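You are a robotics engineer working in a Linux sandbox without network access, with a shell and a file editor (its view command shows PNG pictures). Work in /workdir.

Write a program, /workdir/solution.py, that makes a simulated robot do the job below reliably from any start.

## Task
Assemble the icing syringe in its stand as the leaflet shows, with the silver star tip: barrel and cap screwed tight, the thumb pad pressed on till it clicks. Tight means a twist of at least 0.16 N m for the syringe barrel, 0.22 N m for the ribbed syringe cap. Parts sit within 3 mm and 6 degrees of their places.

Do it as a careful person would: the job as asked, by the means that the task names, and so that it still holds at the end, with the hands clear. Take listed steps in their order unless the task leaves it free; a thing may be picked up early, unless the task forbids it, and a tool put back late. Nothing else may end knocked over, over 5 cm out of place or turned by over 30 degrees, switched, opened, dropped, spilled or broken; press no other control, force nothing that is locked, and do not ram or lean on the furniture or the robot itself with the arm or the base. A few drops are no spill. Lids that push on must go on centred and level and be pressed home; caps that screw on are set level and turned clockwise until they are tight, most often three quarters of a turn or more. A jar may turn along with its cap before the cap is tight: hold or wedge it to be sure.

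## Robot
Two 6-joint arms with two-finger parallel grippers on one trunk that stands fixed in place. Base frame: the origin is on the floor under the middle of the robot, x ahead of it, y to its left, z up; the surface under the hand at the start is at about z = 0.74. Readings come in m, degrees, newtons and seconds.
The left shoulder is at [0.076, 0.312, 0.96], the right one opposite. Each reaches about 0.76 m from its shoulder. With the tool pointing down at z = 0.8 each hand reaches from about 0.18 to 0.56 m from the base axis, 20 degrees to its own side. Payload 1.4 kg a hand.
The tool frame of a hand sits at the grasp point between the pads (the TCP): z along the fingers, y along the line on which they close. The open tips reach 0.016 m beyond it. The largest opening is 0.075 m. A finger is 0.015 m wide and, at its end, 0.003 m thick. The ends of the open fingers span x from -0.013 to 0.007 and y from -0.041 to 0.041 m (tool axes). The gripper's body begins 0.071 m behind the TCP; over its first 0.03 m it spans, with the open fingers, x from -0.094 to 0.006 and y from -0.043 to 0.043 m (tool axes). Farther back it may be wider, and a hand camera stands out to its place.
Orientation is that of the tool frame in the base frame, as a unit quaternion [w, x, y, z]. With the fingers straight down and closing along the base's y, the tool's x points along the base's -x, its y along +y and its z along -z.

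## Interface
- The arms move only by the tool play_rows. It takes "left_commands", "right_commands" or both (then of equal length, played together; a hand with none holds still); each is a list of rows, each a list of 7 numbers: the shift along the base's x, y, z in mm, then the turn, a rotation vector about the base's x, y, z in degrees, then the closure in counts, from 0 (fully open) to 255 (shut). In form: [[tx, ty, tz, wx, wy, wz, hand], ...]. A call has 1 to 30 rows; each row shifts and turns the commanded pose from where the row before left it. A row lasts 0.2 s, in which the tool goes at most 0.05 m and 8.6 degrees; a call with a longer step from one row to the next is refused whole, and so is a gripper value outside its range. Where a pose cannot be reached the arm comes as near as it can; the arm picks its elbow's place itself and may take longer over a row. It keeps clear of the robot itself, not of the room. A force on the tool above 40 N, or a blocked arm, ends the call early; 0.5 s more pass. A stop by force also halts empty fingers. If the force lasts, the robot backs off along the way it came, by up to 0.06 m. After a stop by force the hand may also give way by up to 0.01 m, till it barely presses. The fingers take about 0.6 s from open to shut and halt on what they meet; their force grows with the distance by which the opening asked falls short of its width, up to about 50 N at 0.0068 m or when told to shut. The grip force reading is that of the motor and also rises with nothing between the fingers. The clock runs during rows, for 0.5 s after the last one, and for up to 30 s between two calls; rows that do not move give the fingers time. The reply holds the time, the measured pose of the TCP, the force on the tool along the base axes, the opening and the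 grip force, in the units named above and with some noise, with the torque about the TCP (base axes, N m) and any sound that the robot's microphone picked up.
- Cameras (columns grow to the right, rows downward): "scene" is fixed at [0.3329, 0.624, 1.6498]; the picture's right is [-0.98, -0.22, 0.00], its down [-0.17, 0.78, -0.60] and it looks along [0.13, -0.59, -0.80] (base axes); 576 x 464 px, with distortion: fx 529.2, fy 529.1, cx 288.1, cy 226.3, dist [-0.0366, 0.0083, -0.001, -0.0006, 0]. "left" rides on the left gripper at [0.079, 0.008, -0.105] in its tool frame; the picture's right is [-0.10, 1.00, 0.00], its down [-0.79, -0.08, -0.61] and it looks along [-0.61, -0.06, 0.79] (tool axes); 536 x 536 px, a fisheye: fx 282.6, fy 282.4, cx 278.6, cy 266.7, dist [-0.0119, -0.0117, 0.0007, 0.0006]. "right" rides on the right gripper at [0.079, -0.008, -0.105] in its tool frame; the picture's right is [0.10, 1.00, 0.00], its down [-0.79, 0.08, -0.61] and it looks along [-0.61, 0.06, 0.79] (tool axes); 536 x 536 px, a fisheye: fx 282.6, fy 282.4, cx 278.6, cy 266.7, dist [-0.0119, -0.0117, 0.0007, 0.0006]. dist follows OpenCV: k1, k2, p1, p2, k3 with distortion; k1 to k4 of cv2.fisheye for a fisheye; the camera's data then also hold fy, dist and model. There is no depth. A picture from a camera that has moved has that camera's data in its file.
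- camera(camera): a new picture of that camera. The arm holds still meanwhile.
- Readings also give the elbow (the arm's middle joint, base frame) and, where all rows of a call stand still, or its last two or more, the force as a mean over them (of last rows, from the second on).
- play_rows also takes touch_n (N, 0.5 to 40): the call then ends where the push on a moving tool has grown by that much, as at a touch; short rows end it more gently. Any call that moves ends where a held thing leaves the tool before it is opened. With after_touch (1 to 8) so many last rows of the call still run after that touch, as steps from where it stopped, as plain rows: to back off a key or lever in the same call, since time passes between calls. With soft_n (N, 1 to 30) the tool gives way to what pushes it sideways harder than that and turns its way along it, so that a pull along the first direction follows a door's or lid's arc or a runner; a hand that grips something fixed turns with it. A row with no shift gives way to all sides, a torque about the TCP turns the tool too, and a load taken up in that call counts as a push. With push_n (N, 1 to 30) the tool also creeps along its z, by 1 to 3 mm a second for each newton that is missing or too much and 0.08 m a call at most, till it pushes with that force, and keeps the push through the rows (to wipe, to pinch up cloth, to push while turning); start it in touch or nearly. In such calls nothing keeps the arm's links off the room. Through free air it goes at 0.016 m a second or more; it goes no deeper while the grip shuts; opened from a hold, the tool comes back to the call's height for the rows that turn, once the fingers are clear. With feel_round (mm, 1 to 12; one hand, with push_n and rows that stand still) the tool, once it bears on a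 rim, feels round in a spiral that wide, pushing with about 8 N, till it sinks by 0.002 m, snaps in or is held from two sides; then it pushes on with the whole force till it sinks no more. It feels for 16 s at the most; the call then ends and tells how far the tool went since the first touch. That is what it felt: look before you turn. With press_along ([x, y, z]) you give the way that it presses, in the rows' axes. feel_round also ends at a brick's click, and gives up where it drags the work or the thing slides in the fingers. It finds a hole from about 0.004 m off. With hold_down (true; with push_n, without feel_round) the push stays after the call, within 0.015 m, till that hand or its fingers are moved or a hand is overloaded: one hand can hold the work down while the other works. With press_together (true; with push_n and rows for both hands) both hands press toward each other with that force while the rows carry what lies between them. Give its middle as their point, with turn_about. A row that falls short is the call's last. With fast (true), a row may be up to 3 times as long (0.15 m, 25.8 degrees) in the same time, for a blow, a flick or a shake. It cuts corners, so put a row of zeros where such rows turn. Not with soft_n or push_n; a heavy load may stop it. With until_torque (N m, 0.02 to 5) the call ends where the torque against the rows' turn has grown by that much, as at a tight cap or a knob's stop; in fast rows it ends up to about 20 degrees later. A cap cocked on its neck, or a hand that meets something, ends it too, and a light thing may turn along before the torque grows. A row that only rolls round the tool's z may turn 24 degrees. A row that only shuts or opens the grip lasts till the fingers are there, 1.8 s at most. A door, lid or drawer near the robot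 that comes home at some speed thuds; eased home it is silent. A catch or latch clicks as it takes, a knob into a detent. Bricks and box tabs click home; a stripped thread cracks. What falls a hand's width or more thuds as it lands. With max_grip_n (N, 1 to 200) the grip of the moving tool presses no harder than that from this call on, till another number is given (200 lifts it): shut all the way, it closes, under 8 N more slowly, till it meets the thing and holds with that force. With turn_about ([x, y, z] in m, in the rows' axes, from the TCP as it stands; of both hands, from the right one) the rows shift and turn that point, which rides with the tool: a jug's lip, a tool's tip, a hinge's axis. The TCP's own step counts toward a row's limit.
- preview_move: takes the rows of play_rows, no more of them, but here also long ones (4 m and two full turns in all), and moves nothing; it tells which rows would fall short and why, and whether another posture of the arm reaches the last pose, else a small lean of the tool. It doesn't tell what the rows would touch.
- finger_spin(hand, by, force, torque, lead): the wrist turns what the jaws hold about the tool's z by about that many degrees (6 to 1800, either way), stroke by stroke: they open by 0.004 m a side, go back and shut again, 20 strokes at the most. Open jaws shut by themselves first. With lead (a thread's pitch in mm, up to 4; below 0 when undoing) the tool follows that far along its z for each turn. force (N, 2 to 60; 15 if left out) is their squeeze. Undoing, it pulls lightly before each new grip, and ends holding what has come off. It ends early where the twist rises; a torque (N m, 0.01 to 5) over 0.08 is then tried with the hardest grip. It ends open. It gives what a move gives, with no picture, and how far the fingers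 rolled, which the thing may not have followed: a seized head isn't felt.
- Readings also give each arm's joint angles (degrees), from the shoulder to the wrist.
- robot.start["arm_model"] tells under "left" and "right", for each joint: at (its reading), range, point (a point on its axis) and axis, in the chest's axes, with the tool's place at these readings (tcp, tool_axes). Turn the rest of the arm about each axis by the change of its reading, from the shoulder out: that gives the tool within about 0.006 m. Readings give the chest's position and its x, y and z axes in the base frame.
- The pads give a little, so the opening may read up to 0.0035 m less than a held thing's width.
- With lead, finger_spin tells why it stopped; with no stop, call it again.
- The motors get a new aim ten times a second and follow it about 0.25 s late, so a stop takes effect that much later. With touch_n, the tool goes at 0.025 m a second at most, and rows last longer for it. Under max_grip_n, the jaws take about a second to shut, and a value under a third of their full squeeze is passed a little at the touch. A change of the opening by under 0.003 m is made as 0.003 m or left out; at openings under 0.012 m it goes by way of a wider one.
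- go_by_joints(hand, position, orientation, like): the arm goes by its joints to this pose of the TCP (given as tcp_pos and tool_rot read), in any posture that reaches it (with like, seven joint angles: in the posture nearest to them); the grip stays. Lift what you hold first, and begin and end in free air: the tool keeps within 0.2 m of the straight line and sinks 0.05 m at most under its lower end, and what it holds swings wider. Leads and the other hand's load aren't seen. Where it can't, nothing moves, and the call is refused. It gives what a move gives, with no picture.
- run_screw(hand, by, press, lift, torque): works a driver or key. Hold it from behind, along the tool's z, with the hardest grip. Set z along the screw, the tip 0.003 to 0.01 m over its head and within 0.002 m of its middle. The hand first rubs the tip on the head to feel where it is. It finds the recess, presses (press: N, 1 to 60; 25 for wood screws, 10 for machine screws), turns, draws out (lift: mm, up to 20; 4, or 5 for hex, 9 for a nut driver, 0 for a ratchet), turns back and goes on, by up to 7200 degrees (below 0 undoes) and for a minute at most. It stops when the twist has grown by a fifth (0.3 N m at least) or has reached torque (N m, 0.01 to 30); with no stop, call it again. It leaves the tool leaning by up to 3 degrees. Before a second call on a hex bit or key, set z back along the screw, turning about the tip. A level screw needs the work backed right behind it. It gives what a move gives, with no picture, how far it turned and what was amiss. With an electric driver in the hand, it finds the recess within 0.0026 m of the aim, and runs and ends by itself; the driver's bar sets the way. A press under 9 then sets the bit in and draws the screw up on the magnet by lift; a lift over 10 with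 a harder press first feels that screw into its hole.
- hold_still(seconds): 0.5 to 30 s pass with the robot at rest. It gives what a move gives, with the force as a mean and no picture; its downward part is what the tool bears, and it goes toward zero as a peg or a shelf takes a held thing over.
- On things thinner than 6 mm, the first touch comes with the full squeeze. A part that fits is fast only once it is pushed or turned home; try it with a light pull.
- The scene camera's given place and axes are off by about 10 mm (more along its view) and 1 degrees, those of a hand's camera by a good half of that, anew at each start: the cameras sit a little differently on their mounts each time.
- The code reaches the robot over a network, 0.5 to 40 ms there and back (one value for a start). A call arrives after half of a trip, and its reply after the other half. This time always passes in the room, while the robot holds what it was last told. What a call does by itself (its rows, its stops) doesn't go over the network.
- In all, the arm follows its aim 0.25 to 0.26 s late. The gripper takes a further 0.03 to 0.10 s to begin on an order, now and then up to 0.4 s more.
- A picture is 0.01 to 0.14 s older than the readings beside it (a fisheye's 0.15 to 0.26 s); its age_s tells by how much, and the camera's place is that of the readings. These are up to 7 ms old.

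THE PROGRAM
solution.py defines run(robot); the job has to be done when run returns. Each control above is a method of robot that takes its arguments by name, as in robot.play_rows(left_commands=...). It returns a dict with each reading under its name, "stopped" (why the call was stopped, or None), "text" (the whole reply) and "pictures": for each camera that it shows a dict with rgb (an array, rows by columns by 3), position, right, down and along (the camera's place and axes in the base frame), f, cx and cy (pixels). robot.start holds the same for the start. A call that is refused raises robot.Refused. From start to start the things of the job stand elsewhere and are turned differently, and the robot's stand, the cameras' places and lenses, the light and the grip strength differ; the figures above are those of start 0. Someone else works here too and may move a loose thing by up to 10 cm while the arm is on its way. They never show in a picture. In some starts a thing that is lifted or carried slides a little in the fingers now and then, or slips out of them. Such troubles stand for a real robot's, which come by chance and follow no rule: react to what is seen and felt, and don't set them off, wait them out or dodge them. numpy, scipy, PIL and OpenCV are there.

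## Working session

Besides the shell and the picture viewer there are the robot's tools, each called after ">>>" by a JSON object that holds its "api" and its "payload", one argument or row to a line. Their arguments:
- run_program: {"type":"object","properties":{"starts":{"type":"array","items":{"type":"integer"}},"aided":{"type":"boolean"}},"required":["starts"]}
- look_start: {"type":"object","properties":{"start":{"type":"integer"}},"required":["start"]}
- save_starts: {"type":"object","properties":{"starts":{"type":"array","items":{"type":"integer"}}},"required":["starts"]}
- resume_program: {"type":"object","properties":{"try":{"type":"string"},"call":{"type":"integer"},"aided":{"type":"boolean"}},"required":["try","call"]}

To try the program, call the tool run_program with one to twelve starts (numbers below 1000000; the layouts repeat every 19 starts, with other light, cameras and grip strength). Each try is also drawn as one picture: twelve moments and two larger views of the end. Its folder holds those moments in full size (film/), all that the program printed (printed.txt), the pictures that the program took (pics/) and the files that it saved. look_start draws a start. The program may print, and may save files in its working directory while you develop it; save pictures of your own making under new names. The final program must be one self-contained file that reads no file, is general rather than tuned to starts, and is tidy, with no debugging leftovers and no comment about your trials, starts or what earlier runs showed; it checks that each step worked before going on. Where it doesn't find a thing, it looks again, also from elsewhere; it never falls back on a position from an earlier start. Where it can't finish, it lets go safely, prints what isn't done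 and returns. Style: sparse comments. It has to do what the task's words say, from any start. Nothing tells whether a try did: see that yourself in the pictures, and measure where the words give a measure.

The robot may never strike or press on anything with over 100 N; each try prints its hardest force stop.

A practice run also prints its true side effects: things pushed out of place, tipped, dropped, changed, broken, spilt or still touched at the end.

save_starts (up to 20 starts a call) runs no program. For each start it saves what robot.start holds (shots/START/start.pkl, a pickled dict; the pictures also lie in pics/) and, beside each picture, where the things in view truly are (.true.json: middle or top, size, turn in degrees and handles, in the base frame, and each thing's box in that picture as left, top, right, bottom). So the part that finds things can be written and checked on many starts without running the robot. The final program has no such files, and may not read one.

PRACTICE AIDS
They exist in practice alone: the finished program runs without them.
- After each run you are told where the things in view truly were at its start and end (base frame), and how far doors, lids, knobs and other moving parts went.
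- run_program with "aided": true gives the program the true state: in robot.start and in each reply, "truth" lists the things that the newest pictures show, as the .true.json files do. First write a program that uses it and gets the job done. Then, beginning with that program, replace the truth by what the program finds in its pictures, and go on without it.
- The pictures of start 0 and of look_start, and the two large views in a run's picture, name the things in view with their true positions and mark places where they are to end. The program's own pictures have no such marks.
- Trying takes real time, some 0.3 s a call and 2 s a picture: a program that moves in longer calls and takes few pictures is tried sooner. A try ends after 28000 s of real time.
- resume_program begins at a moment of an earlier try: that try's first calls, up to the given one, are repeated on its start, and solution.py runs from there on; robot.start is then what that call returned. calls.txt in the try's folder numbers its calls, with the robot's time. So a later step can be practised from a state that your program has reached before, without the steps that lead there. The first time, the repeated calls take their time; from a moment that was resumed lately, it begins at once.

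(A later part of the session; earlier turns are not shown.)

```bash
cd /workdir && cat src/find.py src/route.py src/grasp.py
```

```text
from belief import *

ROUND, HALF = range(0, 360, 15), range(0, 180, 15)
RESTS = {'stand': [(0, [0, 20, 40])],
         'grip': [(0, HALF)],
         'nose': [(0, [0, 20, 40]), (180, [0, 20, 40]), (90, ROUND[::2])],
         'pad': [(0, [0]), (180, [0]), (53, ROUND[::2])],
         'roll': [(0, [0]), (90, HALF)],
         'cap': [(0, [0]), (180, [0]), (90, ROUND[::2])],
         'barrel': [(90, ROUND), (0, [0]), (180, [0])],
         'plunger': [(0, [0]), (99, ROUND), (66, ROUND)],
         'tip': [(0, [0]), (82, ROUND), (180, [0])]}


class Search:
    """Looks for things in a set of pictures whose viewpoints are known."""

    def __init__(self, views, known):
        self.views, self.known = views, []
        x, y, _ = known[0].pose[:3, 3]
        self.axes = x + np.arange(-0.28, 0.27, 0.006), y + np.arange(-0.6, 0.6, 0.006), np.arange(0.746, 0.805, 0.011)
        self.unclaimed = [v.free.copy() for v in views]
        self.pixels = [v.project(grid(*self.axes).reshape(len(self.axes[0]), -1, 3)) for v in views]
        self.filled = np.exp(-0.8 * sum(sample(v.free * (1 - v.cue('odd')), uv) for v, uv in zip(views, self.pixels)))
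        for thing in known:
            self.claim(thing)

    def claim(self, thing):
        """Leave out of the search whatever a known thing accounts for."""
        self.known += [thing] * (thing.name != 'table')
        for view, mask in zip(self.views, self.unclaimed):
            uv = np.int32(view.project(apply(thing.pose, thing.shape.P)))
            if thing.name == 'table':
                d = view.lens.rays(np.dstack(np.indices(mask.shape)[::-1])[::4, ::4] + 1.5) @ view.pose[:3, :3].T
                P = view.pose[:3, 3] + d * (TABLE - view.pose[2, 3]) / np.minimum(d[..., 2:], -1e-3)
                on = np.all(abs(P - thing.centre)[..., :2] < np.ptp(thing.shape.box, axis=0)[:2] / 2 - 0.02, -1)
                mask *= cv2.resize(np.float32(on), mask.shape[::-1])
            elif thing.name == 'board':
                for point in uv.tolist():
                    cv2.circle(mask, point, 5, 0, -1)
            else:
                cv2.fillConvexPoly(mask, cv2.convexHull(uv), 0)
                cv2.polylines(mask, [cv2.convexHull(uv)], True, 0, 11 if thing.name == 'leaflet' else 5)

    def places(self, thing, count):
        """The likeliest spots of the table for a part."""
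        votes, voters = 0, 1.5
        for view, mask, uv in zip(self.views, self.unclaimed, self.pixels):
            votes, voters = votes + sample(view.cue(thing.colour or 'odd') * mask, uv), voters + sample(mask, uv)
        votes = (votes * self.filled / voters).reshape([len(a) for a in self.axes])
        votes = ndimage.gaussian_filter(np.sum(votes ** 2, 2), 0.35 * thing.size / 0.006)
        peaks = np.argwhere((votes == ndimage.maximum_filter(votes, 5)) & (votes > 0.08 * votes.max() + 1e-4))
        peaks = peaks[np.argsort(-votes[tuple(peaks.T)])[:count]]
        return [np.array([self.axes[0][i], self.axes[1][j], 0.765]) for i, j in peaks]

    def nearest(self, thing, place, count=5):
        around = place + grid(*[[-0.4 * thing.size, 0.4 * thing.size]] * 2, [0])
        merit = [sample(v.free + mask, v.project(around)).mean() / norm(place - v.pose[:3, 3])
                 for v, mask in zip(self.views, self.unclaimed)]
        return [i for i in np.argsort(merit)[::-1][:count] if merit[i] > 0.5]

    def slide(self, thing, T, shifts, chosen):
        """The shift of pose T at which the thing's outline fits best, and how well."""
        total, weight = np.zeros(len(shifts)), np.full(len(shifts), 0.5)
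        for i in chosen:
            view, C = self.views[i], inv(T) @ self.views[i].pose
            points = thing.shape.contours(C[:3, 3])
            points = [v[points[3] != 1 if thing.colour else slice(None)] for v in points]
            points = [v[::len(v) // 50 + 1] for v in points]
            across = np.float32(view.frame(C, points)[1])
            uv = view.project(apply(T, points[0]) + shifts[:, None])
            turn = np.stack([across[:, 0] ** 2 - across[:, 1] ** 2, 2 * across.prod(1)], 1)
            cue = view.cue(thing.colour or 'odd')
            fit = np.sum(sample(view.grain(), uv) * turn, 2)
            step = sum(sample(cue, uv - k * across) - sample(cue, uv + k * across) for k in (1.5, 4)) / 2
            seen = 0.7 * sample(self.unclaimed[i], uv) + 0.3 * sample(view.free, uv)
            total += seen * fit @ np.full(len(turn), 2 / len(turn)) + seen * step @ (points[3] == 0) / (sum(points[3] == 0) + 1)
            weight += seen.mean(1)
        best = np.argmax(total / weight)
        return total[best] / weight[best], shifted(T, shifts[best])

    def refine(self, thing, T, chosen, sigma, reaches=(9, 7, 5, 4, 3, 3, 3)):
        """Fit the edges in all chosen pictures. Gives the share of edges that were found, and the pose."""
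        screens = [screen(t) for t in self.known if not t.shape.clear and
                   (t.name == 'board' or norm(t.centre - apply(T, thing.middle)) < t.size + thing.size + 0.08)]
        sightings = [Sighting(self.views[i], thing, screens) for i in chosen]
        start, x = T @ pose(p=thing.middle), np.zeros(6)
        for reach in reaches:
            A = twists(np.eye(3), apply(T, thing.middle))
            H, g = map(sum, zip(*(s.measure(T, s.view.pose, reach, 8) for s in sightings)))
            x += np.linalg.solve(A.T @ H @ A + np.diag(sigma ** -2), A.T @ g - x / sigma ** 2)
            T = nudged(start, x) @ pose(p=-thing.middle)
        counts = np.sqrt([s.count for s in sightings])
        fit = self.slide(thing, T, np.zeros((1, 3)), chosen)[0]
        return counts @ [s.score for s in sightings] / (counts.sum() + 3) + 0.4 * fit, T

    def leaflet(self, thing, board):
        shifts = grid(np.arange(-0.1, 0.1, 0.01), np.arange(-0.4, 0.4, 0.015), [0])
        centre = board.centre + [0.17, -0.1, -0.005]
        chosen = range(len(self.views))
        found = [self.slide(thing, pose(spin(Z, rad(a)) @ spin(X, np.pi / 2), centre), shifts, chosen) for a in range(-24, 25, 4)]
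        T = max(found, key=lambda f: f[0])[1]
        return self.refine(thing, T, chosen, spread(np.array([20, 20, 1]), np.array([0.3, 0.3, 5])), (14, 10, 7, 5, 3, 3))

    def rivals(self, thing, T):
        """Poses that look much like the given one."""
        turns = [spin(X, np.pi)] * (thing.name in ('barrel', 'pad', 'nose', 'cap'))
        turns += [spin(Z, rad(a)) for a in (20, 40)] * (thing.name in ('nose', 'stand'))
        slips = (0, -0.014, 0.014) if thing.name == 'barrel' else (0,)
        return [T @ pose(R, thing.middle - R @ thing.middle + slip * Z) for R in [np.eye(3)] + turns for slip in slips]

    def part(self, thing):
        """The pose of a part and the share of its edges that were found."""
        shifts = grid(*[np.linspace(-0.45, 0.45, 11) * thing.size] * 2, [0, BOARD - TABLE])
        places = [(place, self.nearest(thing, place)) for place in self.places(thing, 3)]
        best = 0, None, None
        for tilt, turns in RESTS[thing.name]:
            found = []
            for R in spin(Z, rad(turns)) @ spin(Y, rad(tilt)):
                skin = thing.shape.skin @ R.T
                for place, chosen in places:
                    T = pose(R, [*(place - skin.mean(0))[:2], TABLE - skin[:, 2].min()])
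                    found.append((*self.slide(thing, T, shifts, chosen[:4]), chosen))
            found.sort(key=lambda f: -f[0])
            tried = [(*self.refine(thing, T, chosen, spread(8, 15)), chosen) for fit, T, chosen in found[:3]
                     if chosen and fit > 0.75 * found[0][0]]
            note(thing.name, tilt, np.round([p[0][:2] for p in places], 2).tolist(), np.round([f[0] for f in found[:4]], 2), np.round([f[0] for f in tried], 2))
            best = max(tried + [best], key=lambda f: f[0])
            if best[0] > 0.85:
                break
        if best[1] is None:
            return 0, None
        tried = [self.refine(thing, T, best[2], spread(5, 10), (7, 5, 4, 3, 3)) for T in self.rivals(thing, best[1])]
        note('   rivals', np.round([f[0] for f in tried], 2))
        return max(tried + [best[:2]], key=lambda f: f[0])
from arm import *
from scipy.spatial import cKDTree


class Stuck(Exception):
    """A step cannot be done, or did not work."""


def hand_skin(gap):
    t = np.linspace(0, 1, 6)[:, None, None]
    corners = hand_corners(gap)
    pieces = corners[:11], corners[11:22], corners[22:58:3], corners[58::4]
    return np.concatenate([corners] + [(P * t + np.roll(P, k, 0) * (1 - t))[1:-1].reshape(-1, 3) for P in pieces for k in (2, 4)])


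def link_points(arm, q):
    joints = arm.links(q)[0]
    t = np.linspace(0, 1, 7)[:, None]
    return np.concatenate([joints[..., None, 2, :] * (1 - t) + joints[..., None, 3, :] * t, joints[..., None, 4, :]], -2)


class Room:
    """What one arm has to keep clear of."""

    def __init__(self, scene, arm, skip=(), partner=True):
        self.arm, self.board = arm, scene['board']
        things = [t for t in scene.things.values() if t.known and t.name not in ('table', 'board') and t is not arm.held
                  and t not in skip and (partner or t is not scene.other(arm).held)]
        clouds = [apply(t.pose, np.r_[t.shape.skin[:int(t.size * 8000)], t.shape.P[::4]]) for t in things]
        clouds.append(grid([0.12, 0.16], np.arange(-0.45, 0.46, 0.025), np.arange(0.74, 0.92, 0.025)))
        self.cloud, self.links = np.concatenate(clouds), np.full((1, 3), 9.0)
        self.tree = cKDTree(self.cloud)
        if partner:
            other = scene.other(arm)
            self.add(apply(other.pose, hand_skin(other.gap)), link_points(other, other.q))

    def add(self, hand, links):
        self.cloud, self.links = np.r_[self.cloud, hand], np.r_[self.links, links]
        self.tree = cKDTree(self.cloud)

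    def height(self, P):
        """How far the lowest of each set of points is from the board and the table."""
        beside = (abs(P - self.board.pose[:3, 3])[..., :2] - self.board.shape.box[1, :2]).max(-1)
        return np.minimum(P[..., 2] - TABLE, np.maximum(P[..., 2] - BOARD, beside - 0.002)).min(-1)

    def around(self, T, gap):
        """How far the hand at each pose is from other things."""
        middle = apply(T, np.array([[-0.02, 0, -0.07]]))[:, 0]
        cloud = self.cloud[cKDTree(middle).query(self.cloud, distance_upper_bound=0.19)[0] < 1]
        room = hand_distance(apply(inv(T), self.links), gap).min(1) - 0.05
        if len(cloud):
            room = np.minimum(room, hand_distance(apply(np.float32(inv(T)), np.float32(cloud)), gap).min(1))
        return np.minimum(room, 0.05)

    def clearance(self, q):
        """The least distance of the arm and its load from everything else."""
        arm, T, links = self.arm, self.arm.links(q)[2], link_points(self.arm, q)
        rooms = [self.around(T, arm.gap), self.height(apply(T, hand_corners(arm.gap))), self.height(links) - 0.045,
                 self.tree.query(links, distance_upper_bound=0.1)[0].min(1) - 0.045,
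                 norm(links[:, :, None] - self.links, axis=-1).min((1, 2)) - 0.11]
        if arm.held:
            P = apply(T @ inv(arm.pose) @ arm.held.pose, arm.held.shape.skin[:120])
            rooms += [self.height(P) - 0.002, self.tree.query(P, distance_upper_bound=0.05)[0].min(1) - 0.004]
        return np.min(rooms, 0)

    def route(self, goal):
        """Joint angles along a clear way to the goal."""
        arm, best = self.arm, (-1, None)
        ends = np.array([arm.q, goal])
        places, rooms = arm.links(ends)[2][:, :3, 3], 0.7 * self.clearance(ends) - 0.001
        for stops in self.detours(goal):
            stops = np.clip([*stops, goal], *(arm.chain.range + [[0.03], [-0.03]]))
            path = np.concatenate([arm.sweep(b, a) for a, b in zip([arm.q, *stops], stops)])
            fine = np.concatenate([path, (path[1:] + path[:-1]) / 2])
            away = norm(arm.links(fine)[2][:, None, :3, 3] - places, axis=2)
            spare = np.min(self.clearance(fine) - np.minimum(0.025, (rooms + 0.25 * away).min(1)))
            best = max(best, (spare, path), key=lambda b: b[0])
            if spare > 0:
                break
        if best[0] < -0.008:
            raise Stuck('no clear way for the %s arm' % arm.side)
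        return best[1]

    def detours(self, goal):
        arm = self.arm

        def above(q, rise):
            T = arm.links(q)[2]
            up, slack = arm.solve(shifted(T, rise * (Z + 0.3 * unit((arm.chain.base - T[:3, 3]) * [1, 1, 0]))))
            return up if slack > 0 else q + rise * np.array([0, -2.5, 0.5, 0, 0, 0])

        yield []
        for rise in (0.04, 0.08, 0.14, 0.2):
            first, last = above(arm.q, rise), above(goal, rise)
            yield from ([above((arm.q + goal) / 2, rise)], [first], [last], [first, last])
        chance = np.random.default_rng(0)
        for _ in range(80):
            rises, t = chance.uniform(0, 0.15, 3), chance.uniform(0, 1, 6)
            between = arm.q * t + goal * (1 - t) + chance.normal(0, [0.2, 0.2, 0.2, 0.3, 0.2, 0])
            yield [above(q, rise) for q, rise in zip((arm.q, between, goal), rises)]
from route import *

# Where a part can be held: half width, lower and upper end (mm), and the turns about its axis.
BANDS = {'stand': [(32.1, 52, 64, [0])],
         'nose': [(20, 0, 19.7, [0]), (16.7, 19.7, 29.9, [0, 20, 40])],
         'tip': [(12, 44.1, 53, [0]), (9, 28, 44, [0])],
         'barrel': [(22, 0, 92, [0]), (19.4, 92.3, 112, [0])],
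         'roll': [(16, 4, 58, [0])],
         'plunger': [(6, 9, 76, [0])],
         'grip': [(25.5, 0, 9, [-45, -30, -15, 0, 15, 30, 45])],
         'cap': [(24.5, 0, 17, [0])],
         'pad': [(16, 10.2, 19.9, [0]), (8.8, 0, 6, [0])]}
FOLD = {'nose': 6, 'grip': 2}
PLAY, BACK, NEVER = 0.014, pose(p=[0, 0, -0.045]), 99.0


def likenesses(thing):
    """The turns that leave a part looking the same."""
    fold = FOLD.get(thing.name, 24)
    turns = pose(spin(Z, np.arange(fold) * 2 * np.pi / fold))
    return np.r_[turns, turns @ pose(DOWN, thing.height * Z)] if thing.name == 'roll' else turns


def grasps(thing):
    """Poses of the tool in the part's frame, with the width held and a cost for how insecure the hold is."""
    found = []
    for r, z0, z1, turns in BANDS[thing.name]:
        heights = np.linspace(z0 + 2, z1 - 1, int(np.clip((z1 - z0) / 9, 3, 8)))
        lean, h, depth, turn = grid(np.arange(-180, 180, 12), heights, (3, 10, 13)[:2 + (z1 - z0 < 12)], turns).T
        R = leaning(turn, lean)
        G = pose(R, (np.outer(h, Z) - depth[:, None] * R[:, :, 2]) / 1000)
        x, _, z = apply(inv(G), np.outer(np.linspace(z0, z1, 60), Z) / 1000).T * 1000
        hold = np.clip(np.minimum.reduce([7 - x, 15.5 - z, 0.7 * (x - z + 19), z + 25]), 0, 6).mean(0) * (z1 - z0)
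        P, width = apply(inv(G), thing.shape.skin[:500]), np.full(len(G), r / 500)
        wide = abs(P[..., 1]) > r / 1000 + 0.001
        clear = np.where(wide, hand_distance(P, r / 500) - 0.003, hand_distance(P, 1) - 0.012).min(1) > 0
        cost = 10 / (hold + 1e-3) + 3 * abs(h / 1000 - thing.middle[2])
        found.append([v[clear & (hold > 9)] for v in (G, width, cost)])
    return [np.concatenate(v) for v in zip(*found)]


def effort(room, T, gap, rise, fine=0.1, margin=0.0):
    """A cost for having the tool at each pose, leaving other things aside. It must be able to back off and to rise."""
    arm, cost = room.arm, np.full(T.shape[:-2], NEVER)
    ok = T[..., 2, 3] - 0.11 * T[..., 2, 2] > TABLE + 0.04
    q, slack = arm.solve(T[ok])
    ok[ok] = slack > 2
    T, q, gap = T[ok], q[slack > 2], np.broadcast_to(gap, ok.shape)[ok]
    if len(T):
        slack = np.minimum.reduce([slack[slack > 2] - 1, arm.solve(shifted(T, rise * Z))[1], arm.solve(T @ BACK)[1] + 3])
        shut, wide = hand_corners(0), hand_corners(1) - hand_corners(0)
        tips, body = (room.height(apply(T, shut[part] + wide[part] * gap[:, None, None])) - margin
                      for part in (slice(22), slice(22, None)))
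        sloping = deg(np.arccos(np.clip(-T[:, 2, 2], -1, 1))) / 90
        cost[ok] = np.where((slack > 1 + 1500 * margin) & (tips > 0.001) & (body > 0.004),
                            1.5 / (abs(slack) + 1) + 0.0004 / (abs(tips) + 0.0005) + 0.003 / (abs(body) + 0.001)
                            + 0.6 * sloping ** 2 + 0.25 * q[:, 4] ** 2 + 0.02 * q[:, 5] ** 2
                            + fine * np.minimum(q[:, 2] - 0.1, 0) ** 2, NEVER)
    return cost


def crowding(room, T, gap, margin=0.0):
    """A cost for how near the hand comes to other things at each pose: shut, open, and on its way there."""
    gap = np.reshape(gap, (-1, 1))
    near = [room.around(T @ pose(p=[0, 0, -back]), gap) - back / 12 for back in (0, 0.02, 0.045)]
    near += [room.around(T, gap - PLAY), room.tree.query(link_points(room.arm, room.arm.solve(T)[0]))[0].min(1) - 0.05]
    near = np.min(near, 0) - margin
    return np.where(near > 0.001, 0.003 / (abs(near) + 0.001), NEVER)


def cheapest(room, T, gap, cost):
    """The cost and index of the best pose once other things are counted in."""
    T, gap, order = T.reshape(-1, 4, 4), np.broadcast_to(gap, cost.shape).ravel(), np.argsort(cost, axis=None)
    best = NEVER, 0
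    for i in range(0, min(len(order), 3600), 60):
        some = order[i:i + 60]
        if cost.flat[some[0]] + 0.05 > best[0]:
            break
        total = cost.flat[some] + crowding(room, T[some], gap[some])
        best = min(best, (total.min(), some[np.argmin(total)]))
    return best[0], np.unravel_index(best[1], cost.shape)


class Goal:
    """Poses in which a part may be let go: rows of equally good ones, each row higher and worse than the one before."""

    def __init__(self, poses, rise, steepest=180, sides=('left', 'right'), other_hand=None):
        self.poses, self.rise, self.steepest, self.sides, self.other_hand = poses, rise, steepest, sides, other_hand


class Plan:
    """How to get a part from where it is to its goal, with fresh grips on the way if need be."""
    LYING = {'tip': 82, 'plunger': 99, 'barrel': 90, 'roll': 90, 'pad': 96, 'cap': 90, 'nose': 90}
    REGRIP, MARGIN = 1.0, 0.0012

    def __init__(self, scene, thing, goal):
        self.scene, self.thing, self.goal = scene, thing, goal
        self.rooms = {arm: Room(scene, arm, [thing], False) for arm in scene.arms}
        self.G, self.width, self.insecure = grasps(thing)
        self.turns = likenesses(thing)
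        self.value = {arm: self.to_goal(arm, self.G, self.width, self.MARGIN)[0] + self.insecure for arm in scene.arms}
        self.direct, self.stops = min(value.min() for value in self.value.values()), None

    def tools(self, poses, G):
        return (np.reshape(poses, (-1, 1, 1, 4, 4)) @ self.turns) @ G[:, None]

    def to_goal(self, arm, G, width, margin):
        """The cost of reaching the goal with each grasp, and the tool's pose there."""
        goal, value, best = self.goal, np.full(len(G), NEVER), G.copy()
        room = Room(self.scene, arm, [self.thing], False)
        if goal.other_hand:
            room.add(*goal.other_hand)
        usable = np.flatnonzero((angle(G[:, :3, 2], -Z) <= goal.steepest + (0 if margin else 7)) & (arm.side in goal.sides))
        for poses in goal.poses[:len(goal.poses) * len(usable)]:
            higher = poses[0, 2, 3] - goal.poses[0, 0, 2, 3]
            T = np.swapaxes(self.tools(poses, G[usable]), 0, 1).reshape(len(usable), -1, 4, 4)
            cost = 1.5 * effort(room, T, width[usable, None] + PLAY, goal.rise - higher, 1.5, margin) + 30 * higher
            for k in np.argsort(cost, 1).T[:24 if goal.other_hand or not margin else 2]:
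                i = np.flatnonzero(cost[np.arange(len(k)), k] + 0.1 < value[usable])
                if len(i):
                    total = cost[i, k[i]] + crowding(room, T[i, k[i]], width[usable[i]] + PLAY, margin)
                    i, total = (v[total < value[usable[i]]] for v in (i, total))
                    value[usable[i]], best[usable[i]] = total, T[i, k[i]]
        return value, best

    def find_stops(self):
        """Poses in which the part could be put down, and what it costs to go on from each."""
        name, poses, extra = self.thing.name, [], []
        rests = [(0, a) for a in range(0, 360 // FOLD.get(name, 24), 15)] * (name != 'tip')
        rests += [(self.LYING[name], a) for a in range(0, 360, 30)] if name in self.LYING else []
        for spot in free_spots(self.scene, self.thing):
            for tilt, turn in rests:
                R = spin(Z, rad(turn)) @ spin(Y, rad(tilt))
                poses.append(pose(R, spot - [*(R @ self.thing.middle)[:2], (self.thing.shape.P @ R[2]).min()]))
                extra.append(self.REGRIP + tilt / 100)
        self.stops = np.array(poses)
        T = self.tools(self.stops, self.G)
        visits = {arm: effort(room, T, self.width[:, None] + PLAY, 0.03, margin=self.MARGIN).min(2) + 0.1
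                  for arm, room in self.rooms.items()}
        for _ in range(3):
            self.onward = extra + np.min([(visits[arm] + self.value[arm]).min(1) for arm in visits], 0)
            for arm in visits:
                self.value[arm] = np.minimum(self.value[arm], (visits[arm].T + self.onward).min(1) + self.insecure)

    def pick(self):
        """The arm, grasp and width for taking the part up."""
        T, options = self.tools(self.thing.pose, self.G)[0], []
        for arm, room in self.rooms.items():
            gap = self.width[:, None] + PLAY
            cost, (c, k) = cheapest(room, T, gap, effort(room, T, gap, 0.03) + self.value[arm][:, None])
            options.append((cost, arm, self.turns[k] @ self.G[c], self.width[c]))
        self.cost, *best = min(options, key=lambda o: o[0])
        if self.cost > self.direct + self.REGRIP + 1 and self.stops is None:
            self.find_stops()
            return self.pick()
        if self.cost >= NEVER:
            raise Stuck('there is no way to take the %s' % self.thing.name)
        return best

    def place(self, arm):
        """Where to take the part as it is now held, and whether that is its goal."""
        G, room, width = (inv(self.thing.pose) @ arm.pose)[None], self.rooms[arm], np.array([arm.gap + 0.001])
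        (cost,), (T,) = self.to_goal(arm, G, width, 0)
        options = [(cost, T @ inv(G[0]), True)]
        if cost > self.direct + self.REGRIP + 1:
            if self.stops is None:
                self.find_stops()
            T = self.tools(self.stops, G)
            cost, (i, _, k) = cheapest(room, T, width + PLAY, effort(room, T, width + PLAY, 0.03) + self.onward[:, None, None])
            options.append((cost + 0.5, self.stops[i] @ self.turns[k], False))
        self.cost, *best = min(options, key=lambda o: o[0])
        if self.cost >= NEVER:
            raise Stuck('there is nowhere to take the %s' % self.thing.name)
        return best


def free_spots(scene, thing, wishes=((0.33, 0.12), (0.34, -0.24), (0.34, 0.3), (0.44, 0.04))):
    """For each wish, the nearest level spot with room around it."""
    board, size = scene['board'].pose[:3, 3], min(thing.size, 0.06)
    spots = grid(np.arange(max(0.27, board[0] - 0.31 + size), 0.56, 0.01), np.arange(-0.45, 0.45, 0.01), [TABLE])
    beside = (abs(spots - board)[:, :2] - scene['board'].shape.box[1, :2]).max(1)
    spots[beside < 0, 2] = BOARD
    others = [apply(t.pose, t.shape.skin[:200]) for t in scene.things.values()
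              if t.known and t is not thing and t.name not in ('table', 'board')]
    room = cKDTree(np.concatenate(others)[:, :2]).query(spots[:, :2])[0] - size
    cramped = 3 * np.maximum(0.06 - room, 0) + 9 * ((abs(beside) < size + 0.008) | (room < 0.02))
    return [spots[np.argmin(norm(spots[:, :2] - wish, axis=1) + cramped)] for wish in wishes]
```

```bash
cd /workdir && cat src/work.py src/job.py src/devlog.py t12.py lg.sh; cat solution.py
```

```text
from scene import *
from find import *
from grasp import *

SURVEY = [(0.47, 0.5, 0.93, 12), (0.48, 0.3, 0.93, 12), (0.47, 0.08, 0.93, 12), (0.33, 0.12, 0.94, 0)]
PARK = 0.27, 0.43, 0.97, 0
SQUEEZE = {'roll': 4, 'stand': 50}


class Worker:
    """Looks for parts, picks them up and puts them down."""

    def __init__(self, robot):
        self.scene = Scene(robot)
        self.views = list(self.scene.first_views)

    def look(self, arm):
        if arm.held:
            arm.held.loosen(spread(0.4, 2 if arm.held.name == 'stand' else 0.5))
        for thing in self.scene.things.values():
            if thing.name in RESTS and thing.parent is self.scene['board']:
                rolls = thing.known and abs(thing.pose[2, 2]) < 0.7
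                thing.loosen(spread(np.array([0.6, 0.6, 0.1]), 0.7) if rolls else spread(0.05, 0.05))
        view = self.scene.see(arm, self.scene.prepare(arm, arm.picture()))
        self.views = self.views[-11:] + [view]
        return view

    def travel(self, arm, T):
        q, slack = arm.solve(T)
        if slack < 0:
            raise Stuck('a pose is out of reach of the %s arm' % arm.side)
        if abs(q - arm.q).max() > rad(1.5) and not arm.follow(Room(self.scene, arm).route(q)):
            raise Stuck('the %s arm was stopped on its way' % arm.side)

    def hover(self, arm, x, y, z, lean):
        p = np.array([x, y * arm.sign, z])
        d = p - arm.chain.base
        self.travel(arm, pose(leaning(0.5 * deg(np.arctan2(d[1], d[0])), lean), p))

    def park(self, arm):
        self.hover(arm, *PARK)

    def straight(self, arm, T, step=0.008):
        path, slack = arm.line(T, step)
        if slack < -1 or not arm.follow(path):
            raise Stuck('the %s arm cannot go straight on' % arm.side)

    def survey(self):
        for arm in self.scene.arms:
            for stop in SURVEY:
                self.hover(arm, *stop)
                self.look(arm)
            self.park(arm)
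        search = self.scene.search(self.views)
        leaflet = self.scene['leaflet']
        leaflet.put(search.leaflet(leaflet, self.scene['board'])[1], spread(4, 1), self.scene['board'])
        search.claim(leaflet)
        for name in RESTS:
            merit, T = search.part(self.scene[name])
            note('found', name, merit, T[:3, 3])
            self.scene.lay(self.scene[name], T, spread(3, 4))
            search.claim(self.scene[name])

    def pick(self, thing, arm, G, width):
        if arm.closure != arm.counts(width + PLAY):
            arm.set_gap(width + PLAY)
        self.park(self.scene.other(arm))
        self.travel(arm, thing.pose @ G @ BACK)
        self.look(arm)
        self.straight(arm, thing.pose @ G @ pose(p=[0, 0, -0.015]))
        self.look(arm)
        self.straight(arm, thing.pose @ G, 0.004)
        self.look(arm)
        note('at grasp', offset(thing.pose @ G, arm.pose))
        arm.settle(thing.pose @ G, (thing.pose @ G)[:3, 3], spread(np.array([1.5, 1.5, 1.2]), 2))
        note('settled', offset(thing.pose @ G, arm.pose))
        arm.set_gap(0, SQUEEZE.get(thing.name, 25))
        note('gap', arm.gap, width, arm.reply[arm.side + '_grasp_force'])
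        self.scene.attach(thing, arm, G)
        arm.bearing = True
        self.straight(arm, shifted(arm.pose, 0.03 * Z))
        self.look(arm)
        note('in hand', offset(inv(G), inv(arm.pose) @ thing.pose), 'gap', arm.gap)

    def tool_for(self, arm, T):
        return T @ inv(arm.held.pose) @ arm.pose

    def set_down(self, arm, T):
        thing = arm.held
        self.travel(arm, self.tool_for(arm, shifted(T, 0.03 * Z)))
        self.look(arm)
        self.straight(arm, self.tool_for(arm, shifted(T, 0.006 * Z)))
        self.look(arm)
        note('above', offset(T, thing.pose))
        self.straight(arm, self.tool_for(arm, shifted(T, -0.003 * Z)), 0.003)
        arm.bearing = False
        note('down', offset(T, thing.pose))
        self.let_go(arm)
        self.scene.lay(thing, thing.pose, spread(2, 3))
        self.straight(arm, arm.pose @ BACK)
        self.look(arm)
        note('left', offset(T, thing.pose))

    def let_go(self, arm, thing=None):
        thing, arm.held = thing or arm.held, None
        thing.put(thing.pose, spread(2, 3), self.scene['board'])
        arm.relax()
        arm.set_gap(arm.gap + PLAY + 0.002)

    def bring(self, thing, goals, rise, steepest=180):
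        """Get the part into a hand that can take it to a goal. Gives the arm and the goal."""
        plan = Plan(self.scene, thing, goals, rise, steepest)
        for _ in range(5):
            arm, G, width = plan.pick()
            note('pick', thing.name, arm.side, plan.cost, 'beta', angle(G[:3, 2], -Z), apply(G, [0, 0, 0]))
            self.pick(thing, arm, G, width)
            T, final = plan.place(arm)
            note('place', final, plan.cost)
            if final:
                return arm, T
            self.set_down(arm, T)

    def line_up(self, arm, T, face, height=0.004, allow=0.6):
        """Hold the part just above pose T, so that the shoulder alone lands the given point of it there."""
        point = apply(T, face)
        q = arm.solve(self.tool_for(arm, T))[0]
        q[1] += height / arm.motion_at(point, q)[2, 1]
        above = arm.links(q)[2]
        if abs(offset(arm.pose, above)[:3]).max() > 0.003:
            self.straight(arm, above, 0.004)
        return arm.settle(above, apply(above @ inv(self.tool_for(arm, T)), point),
                          spread(np.array([allow, allow, 400 * height]), np.array([1.3, 1.3, 0.7])), True)

    def land(self, arm, T, face, depth, newtons):
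        q, point = arm.q.copy(), apply(arm.held.pose, face)
        q[1] += (apply(T, face)[2] - depth - point[2]) / arm.motion_at(point)[2, 1]
        arm.go(arm.commands(q, np.eye(6)[1], np.r_[-newtons * Z, 0, 0, 0], apply(inv(arm.pose), point)))
from work import *

# For each part: the height of its foot in the stand once in place, where the hand lets go of it, where it first
# meets its mate, and where it is clear of everything (mm), and how far the fingers may lean from its axis.
SEATS = {'nose': (56, 56, 64, 81, 180),
         'tip': (41.8, 47, 84, 100, 180),
         'barrel': (76, 85, 86, 110, 1),
         'roll': (95, 145, 186, 202, 180),
         'plunger': (157, 162, 187, 202, 180),
         'grip': (168.3, 171, 188, 253, 180),
         'cap': (177.5, 186.5, 188, 253, 1),
         'pad': (233, 233, 241, 255, 25)}

PITCH, CAP_TOP = 0.003, 0.1945


class Job(Worker):
    def fetch(self, name):
        """Bring a part over the stand. Gives the arm and the part's turn relative to the stand."""
        _, release, _, clear, steepest = np.array(SEATS[name]) / [1000, 1000, 1000, 1000, 1]
        stand = self.scene['stand']
        turns = spin(Z, rad(np.arange(0, 180, 15) if name == 'grip' else [0]))
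        arm, T = self.bring(self.scene[name], stand.pose @ pose(turns, release * Z), clear - release, steepest)
        self.turn = (inv(stand.pose) @ T)[:3, :3]
        self.travel(arm, self.tool_for(arm, self.level(clear)))
        return arm

    def level(self, z, aside=(0, 0)):
        return self.scene['stand'].pose @ pose(self.turn, [*aside, z])

    def height(self, thing):
        return (inv(self.scene['stand'].pose) @ thing.pose)[2, 3]

    def lower(self, arm, z, newtons):
        thing = arm.held
        path = arm.line(self.tool_for(arm, self.level(z)), 0.004)[0]
        arm.follow(path, np.r_[-newtons * Z, 0, 0, 0], (inv(arm.pose) @ thing.pose)[:3, 3], rest=False)
        note('lowered', z, offset(self.level(z), thing.pose), arm.force[2], tru(self.scene, thing.name))

    def enter(self, arm, z, aside):
        """Line the held part up and land it where it meets its mate, at height z."""
        for height in (0.01, 0.004):
            self.look(arm)
            note('before', offset(self.level(z), arm.held.pose), tru(self.scene, arm.held.name))
            self.line_up(arm, self.level(z, aside), np.zeros(3), height, 0.15 * height * 1000)
        self.land(arm, self.level(z, aside), np.zeros(3), 0.003, 1.5)
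        note('landed', offset(self.level(z), arm.held.pose), tru(self.scene, arm.held.name))

    def wriggle(self, arm, z):
        """Twist the held part to and fro under a light push, so that it finds its way in."""
        turns = spin(Z, rad([7, 14, 20, 14, 7, 0, -7, -14, -20, -14, -7, 0]))
        path = arm.solve(self.tool_for(arm, self.level(z) @ pose(turns)))[0]
        arm.follow(path, np.r_[-1.5 * Z, 0, 0, 0], (inv(arm.pose) @ arm.held.pose)[:3, 3], rest=False)
        note('wriggled', offset(self.level(z), arm.held.pose), tru(self.scene, arm.held.name))

    def descend(self, arm, z):
        """Lower the held part in short steps. Tells whether it got to height z."""
        aim = self.height(arm.held)
        while True:
            aim = max(aim - 0.005, z)
            self.lower(arm, aim, 0)
            if self.height(arm.held) > aim + 0.0025:
                self.wriggle(arm, self.height(arm.held) - 0.002)
                if self.height(arm.held) > aim + 0.0025:
                    return False
            if aim == z:
                return True

    def put_in(self, name, arm=None):
        thing = self.scene[name]
        seat, release, meet, clear, _ = np.array(SEATS[name]) / 1000
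        arm = arm or self.fetch(name)
        for aside in [(0, 0), (0, 0), *polygon(0.0012, 3), *polygon(0.002, 4, 1)]:
            self.enter(arm, meet, aside)
            if self.descend(arm, release):
                break
            thing.loosen(spread(1, 2))
            self.straight(arm, self.tool_for(arm, self.level(meet + 0.01)), 0.004)
        self.look(arm)
        self.let_go(arm)
        thing.put(self.level(seat), spread(0.5, 1), self.scene['stand'])
        self.straight(arm, arm.pose @ BACK)
        self.look(arm)
        note('DONE', name, tru(self.scene, name))

    def turn_to(self, arm, roll, z, newtons=0):
        """Turn the hand about the stand's axis until its last joint is at the given angle. Gives the twist felt."""
        stand, by = self.scene['stand'].pose, roll - arm.q[5]
        path = []
        for _ in range(3):
            t = np.linspace(0, 1, int(abs(by) / rad(6)) + 2)[1:]
            path = arm.solve(stand @ pose(spin(Z, by * t), np.outer(t, (z - self.hold[2, 3]) * Z)) @ self.hold)[0]
            by += roll - path[-1, 5]
        self.hold = inv(stand) @ arm.links(path[-1])[2]
        if not arm.follow(path, np.r_[-newtons * Z, 0, 0, 0], rest=not newtons):
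            raise Stuck('the %s hand was stopped while turning' % arm.side)
        return arm.reply[arm.side + '_wrist_torque'][2], by

    def screw(self, arm):
        thing, stand = arm.held, self.scene['stand']
        seat, start = np.array(SEATS[thing.name][:2]) / 1000
        self.hold = inv(stand.pose) @ self.tool_for(arm, self.level(start))
        top, turned, twists = self.hold[2, 3], 0, []
        while turned < 4.2 * 2 * np.pi:
            while arm.q[5] > rad(-100):
                twist, by = self.turn_to(arm, max(arm.q[5] - rad(36), rad(-108)), top - PITCH * turned / 2 / np.pi, 2.5)
                turned -= by
                twists.append(twist)
                rise = twist - np.median(twists)
                note('turned', deg(turned), twist, rise, offset(stand.pose @ self.hold, arm.pose), tru(self.scene, thing.name))
                if rise > 0.33:
                    self.let_go(arm, thing)
                    thing.put(self.level(start - PITCH * turned / 2 / np.pi), spread(1, 1), stand)
                    return turned
            self.let_go(arm, thing)
            thing.put(self.level(start - PITCH * turned / 2 / np.pi), spread(np.array([0.5, 0.5, 1]), 1), stand)
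            self.hold = pose(align(self.hold[:3, 2], -Z) @ self.hold[:3, :3], self.hold[2, 3] * Z)
            self.turn_to(arm, rad(108), self.hold[2, 3])
            self.look(arm)
            note('regrip', offset(stand.pose @ self.hold, arm.pose), tru(self.scene, thing.name))
            arm.set_gap(0, 20)

    def steady_plunger(self, arm):
        """Grip the stem from the side with the fingers resting on the cap, so that no push reaches the roll."""
        stand, gap = self.scene['stand'], 0.012 + PLAY
        heading, lean = grid(np.arange(0, 360, 5), [72, 78, 84]).T
        R = leaning(heading, lean)
        G = pose(R, np.outer(CAP_TOP - R[:, 2] @ [0.007, 0, 0.0155], Z) - 0.005 * R[:, :, 2] * [1, 1, 0])
        room = Room(self.scene, arm, [self.scene['plunger'], self.scene['cap']], False)
        cost, (i,) = cheapest(room, stand.pose @ G, gap, effort(room, stand.pose @ G, gap, 0.01) + (84 - lean) / 50)
        note('steady', cost, lean[i], deg(arm.solve(stand.pose @ G[i])[0]).round().tolist())
        arm.set_gap(gap)
        self.travel(arm, shifted(stand.pose @ G[i] @ BACK, 0.005 * Z))
        self.look(arm)
        self.straight(arm, shifted(stand.pose @ G[i] @ pose(p=[0, 0, -0.02]), 0.005 * Z))
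        self.look(arm)
        self.straight(arm, shifted(stand.pose @ G[i], 0.005 * Z), 0.004)
        self.look(arm)
        above = shifted(stand.pose @ G[i], 0.003 * Z)
        arm.settle(above, above[:3, 3], spread(np.array([1.5, 1.5, 2]), 2))
        note('over cap', offset(stand.pose @ G[i], arm.pose))
        arm.follow(arm.line(shifted(stand.pose @ G[i], -0.002 * Z), 0.003)[0], np.r_[-0.5 * Z, 0, 0, 0], rest=False)
        note('on cap', offset(stand.pose @ G[i], arm.pose), arm.force, tru(self.scene, 'plunger'))
        arm.set_gap(0, 50)
        note('held', arm.gap, offset(stand.pose @ G[i], arm.pose), tru(self.scene, 'plunger'))
        self.look(arm)
"dev only: note() and seen() are injected as builtins"
import builtins,numpy as np,cv2,pickle,os,time,io
class Dev:
    out=None;calls=0;pics=0;t=0;echo=False;save=True;robot=None
def fmt(a):
    if isinstance(a,np.ndarray) and a.shape==(6,): return '[%.1f %.1f %.1f | %.1f %.1f %.1f]'%tuple(a*[1e3,1e3,1e3,57.3,57.3,57.3])
    if isinstance(a,np.ndarray): return np.array2string(a,precision=4,suppress_small=True,max_line_width=200)
    if isinstance(a,(float,np.floating)): return '%.4g'%a
    return str(a)
def note(*a):
    line='c%d t%.0f p%d  '%(Dev.calls,Dev.t,Dev.pics-1)+' '.join(fmt(x) for x in a)
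    if Dev.out: Dev.out.write(line+'\n');Dev.out.flush()
    if Dev.echo: print(line)
def overlay(view,sc=1):
    from geo import apply
    im=cv2.resize(view.rgb[...,::-1],None,fx=sc,fy=sc,interpolation=cv2.INTER_CUBIC)
    for n,s in view.sightings.items():
        if s.eye is None or not len(s.points[0]): continue
        uv=view.project(apply(s.thing.pose,s.points[0]))
        for u,v in uv: cv2.circle(im,(int((u+.5)*sc),int((v+.5)*sc)),0,(0,255,0) if s.score>.3 else (0,0,255),-1)
    return cv2.rotate(im,cv2.ROTATE_180)
def seen(scene,arm,view):
    Dev.pics+=1
    if Dev.out:
        os.makedirs('ov',exist_ok=True)
        cv2.imwrite('ov/%03d.jpg'%(Dev.pics-1),overlay(view,2),[1,88])
        note('   see',arm.side[0],' '.join('%s%.2f/%d'%(n[:3],s.score,s.count) for n,s in view.sightings.items() if s.count>=4 and n not in('plain tip',)))
        Dev.truth.update({NAMES.get(t['name'],t['name']):t for t in getattr(Dev,'last',{}).get('truth') or []})
NAMES={v:k for k,v in {'stand':'syringe stand','nose':'six-sided syringe nose','tip':'collared star tip','barrel':'syringe barrel','roll':'chilled buttercream roll','plunger':'syringe plunger','grip':'winged finger grip','cap':'ribbed syringe cap','pad':'thumb pad'}.items()}
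Dev.truth={}
def tru(S,*names):
    "true and believed middle relative to the stand's foot, mm"
    Dev.truth.update({NAMES.get(t['name'],t['name']):t for t in getattr(Dev,'last',{}).get('truth') or []})
    if 'stand' not in Dev.truth: return ''
    o=np.array(Dev.truth['stand']['centre'])-[0,0,.032];out=''
    for n in names:
        t=Dev.truth.get(n)
        if t: out+=' %s true %s yaw %d tilt %d, believed %s'%(n,np.round((np.array(t['centre'])-o)*1000),t['yaw']-Dev.truth['stand']['yaw'],t['tilt'],np.round((S[n].centre-S['stand'].centre+[0,0,.032])*1000,1).tolist())
    return out
builtins.tru=tru
builtins.note=note;builtins.seen=seen
class Proxy:
    def __init__(s,robot):
        s.r=robot;s.start=robot.start;s.Refused=robot.Refused
    def __getattr__(s,name):
        f=getattr(s.r,name)
        def call(**k):
            r=f(**k);Dev.calls+=1;Dev.t=r.get('t',Dev.t);Dev.last=r
            odd=[l for l in r.get('text','').split('\n') if l and not l.startswith(('t:','left_','right_','chest','left joints allow','right joints allow'))] if name!='camera' else []
            if odd or r.get('stopped'): note('   TEXT',name,r.get('stopped'),' / '.join(odd)[:400])
            return r
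        return call
def dumps(obj):
    from shape import Shape
    from parts import shapes
    from view import View
    f=io.BytesIO();p=pickle.Pickler(f);names={id(t.shape):n for n,t in (obj.scene if hasattr(obj,'scene') else obj).things.items()}
    p.persistent_id=lambda o:('shape',names[id(o)]) if isinstance(o,Shape) and id(o) in names else ('robot',0) if isinstance(o,Proxy) else ('none',0) if isinstance(o,View) else None
    p.dump(obj);return f.getvalue()
_S={}
def loads(b,robot=None):
    from parts import shapes
    if not _S: _S.update(shapes())
    u=pickle.Unpickler(io.BytesIO(b));u.persistent_load=lambda k:_S[k[1]] if k[0]=='shape' else robot if k[0]=='robot' else None
    return u.load()
def checkpoint(job,name):
    note('=== checkpoint',name)
    pickle.dump((dumps(job),Dev.calls,Dev.pics),open('ck_%s.pkl'%name,'wb'))
def restore(path,robot):
    b,Dev.calls,Dev.pics=pickle.load(open(path,'rb'));job=loads(b,robot);job.views=[];return job
def begin(robot):
    Dev.out=open('log.txt','w');return Proxy(robot)
"offline planner test"
from t10 import *
from job import *
def setup(n):
    r=Fake(n);S=Scene.__new__(Scene);S.belief=Belief();S.arms=[Arm(r,s,S.belief) for s in('left','right')]
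    S.things={k:Thing(k,s,S.belief) for k,s in SH.items()}
    for k,T in pickle.load(open(f'/tmp/found{n}.pkl','rb')).items(): S[k].put(T,spread(0,0))
    J=Job.__new__(Job);J.scene=S
    return J,S
if __name__=='__main__':
  for n in map(int,sys.argv[1:]):
    J,S=setup(n);out='%2d'%n;t0=time.time()
    for k in ['stand',*SEATS]:
        t=S[k];goal=J.goal(k)
        if k=='stand': out+=' (%.2f %.2f)'%tuple(goal.poses[0,0,:2,3])
        out+=' |'+k[:3]
        try:
            P=Plan(S,t,goal)
            for i in range(4):
                arm,G,w=P.pick();T=t.pose@G;arm.q=arm.solve(T)[0];arm.gap=w-.001
                out+=' %s%.1f b%.0f l%.0f'%(arm.side[0].upper(),P.cost,angle(G[:3,2],-Z),angle(T[:3,2],-Z))
                dest,final=P.place(arm)
                t.put(dest,spread(0,0));out+='>%.0f'%angle((dest@G)[:3,2],-Z)
                if final:
                    h=(dest@pose(p=t.middle))[2,3]-t.middle[2]-goal.poses[0,0,2,3]
                    if h>.001: out+='+%.0f'%(h*1000)
                    break
        except Stuck: out+=' STUCK!!!'
        t.put(goal.poses[0,0] if k=='stand' else S['stand'].pose@pose(p=[0,0,SEATS[k].seat]),spread(0,0))
    print(out,'%.0fs'%(time.time()-t0),flush=True)
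#!/bin/bash
# lg.sh run [pattern to drop] : short log
grep -v -E " see | follow | settle |before|at grasp|above|${2:-XXXX}" runs/$1*/log.txt | sed 's/, / /g;s/  */ /g;s/\.\]/]/g;s/\. / /g;s/believed/b/;s/ t[0-9]* p/ p/;s/ yaw -*[0-9]*//' | cut -c1-150; tail -4 runs/$1*/printed.txt
import sys,os
os.environ['OMP_NUM_THREADS']=os.environ['OPENBLAS_NUM_THREADS']='1'
sys.path[:0]=['/workdir/src']
from devlog import *
from job import *
def run(robot):
    robot=begin(robot)
    w=restore('/workdir/runs/036_start1/ck_onpad.pkl',robot);w.__class__=Job;Dev.calls=680
    left,arm=w.scene.arms;S=w.scene['stand'];pad=w.scene['pad']
    arm.held=None;pad.put(S.pose@pose(p=[0,0,.2345]),spread(1,1),S)
    arm.read(robot.start);arm.relax();arm.set_gap(0,10)
    tip=np.array([0.004,0,0.015]);top=apply(pad.pose,[0,0,0.02]);d=top-arm.chain.base
    R=leaning(deg(np.arctan2(d[1],d[0])),10);T=pose(R,top-R@tip)
    w.straight(arm,shifted(T,0.02*Z));w.look(arm)
    top=apply(pad.pose,[0,0,0.02]);T=pose(R,top-R@tip)
    w.straight(arm,shifted(T,0.004*Z));note(offset(T,arm.pose),deg(arm.q).round().tolist())
    checkpoint(w,'overtop')
    for f in (0,5,10,15,19,22,25,28,31,34,37,40):
        ok=arm.follow(arm.line(shifted(T,-0.001*Z))[0],np.r_[-f*Z,0,0,0],tip,rest=False)
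        note(f,offset(T,arm.pose),arm.force.tolist(),tru(w.scene,'pad','plunger').replace('believed','#'))
        if 'click' in arm.reply['text'] or not ok: break
    w.straight(arm,shifted(T,0.03*Z));w.look(arm);note(tru(w.scene,'pad','plunger'))
    left.relax();left.set_gap(0.03);w.straight(left,shifted(left.pose@BACK,0.005*Z));w.look(left);note(tru(w.scene,'pad','plunger'))
```

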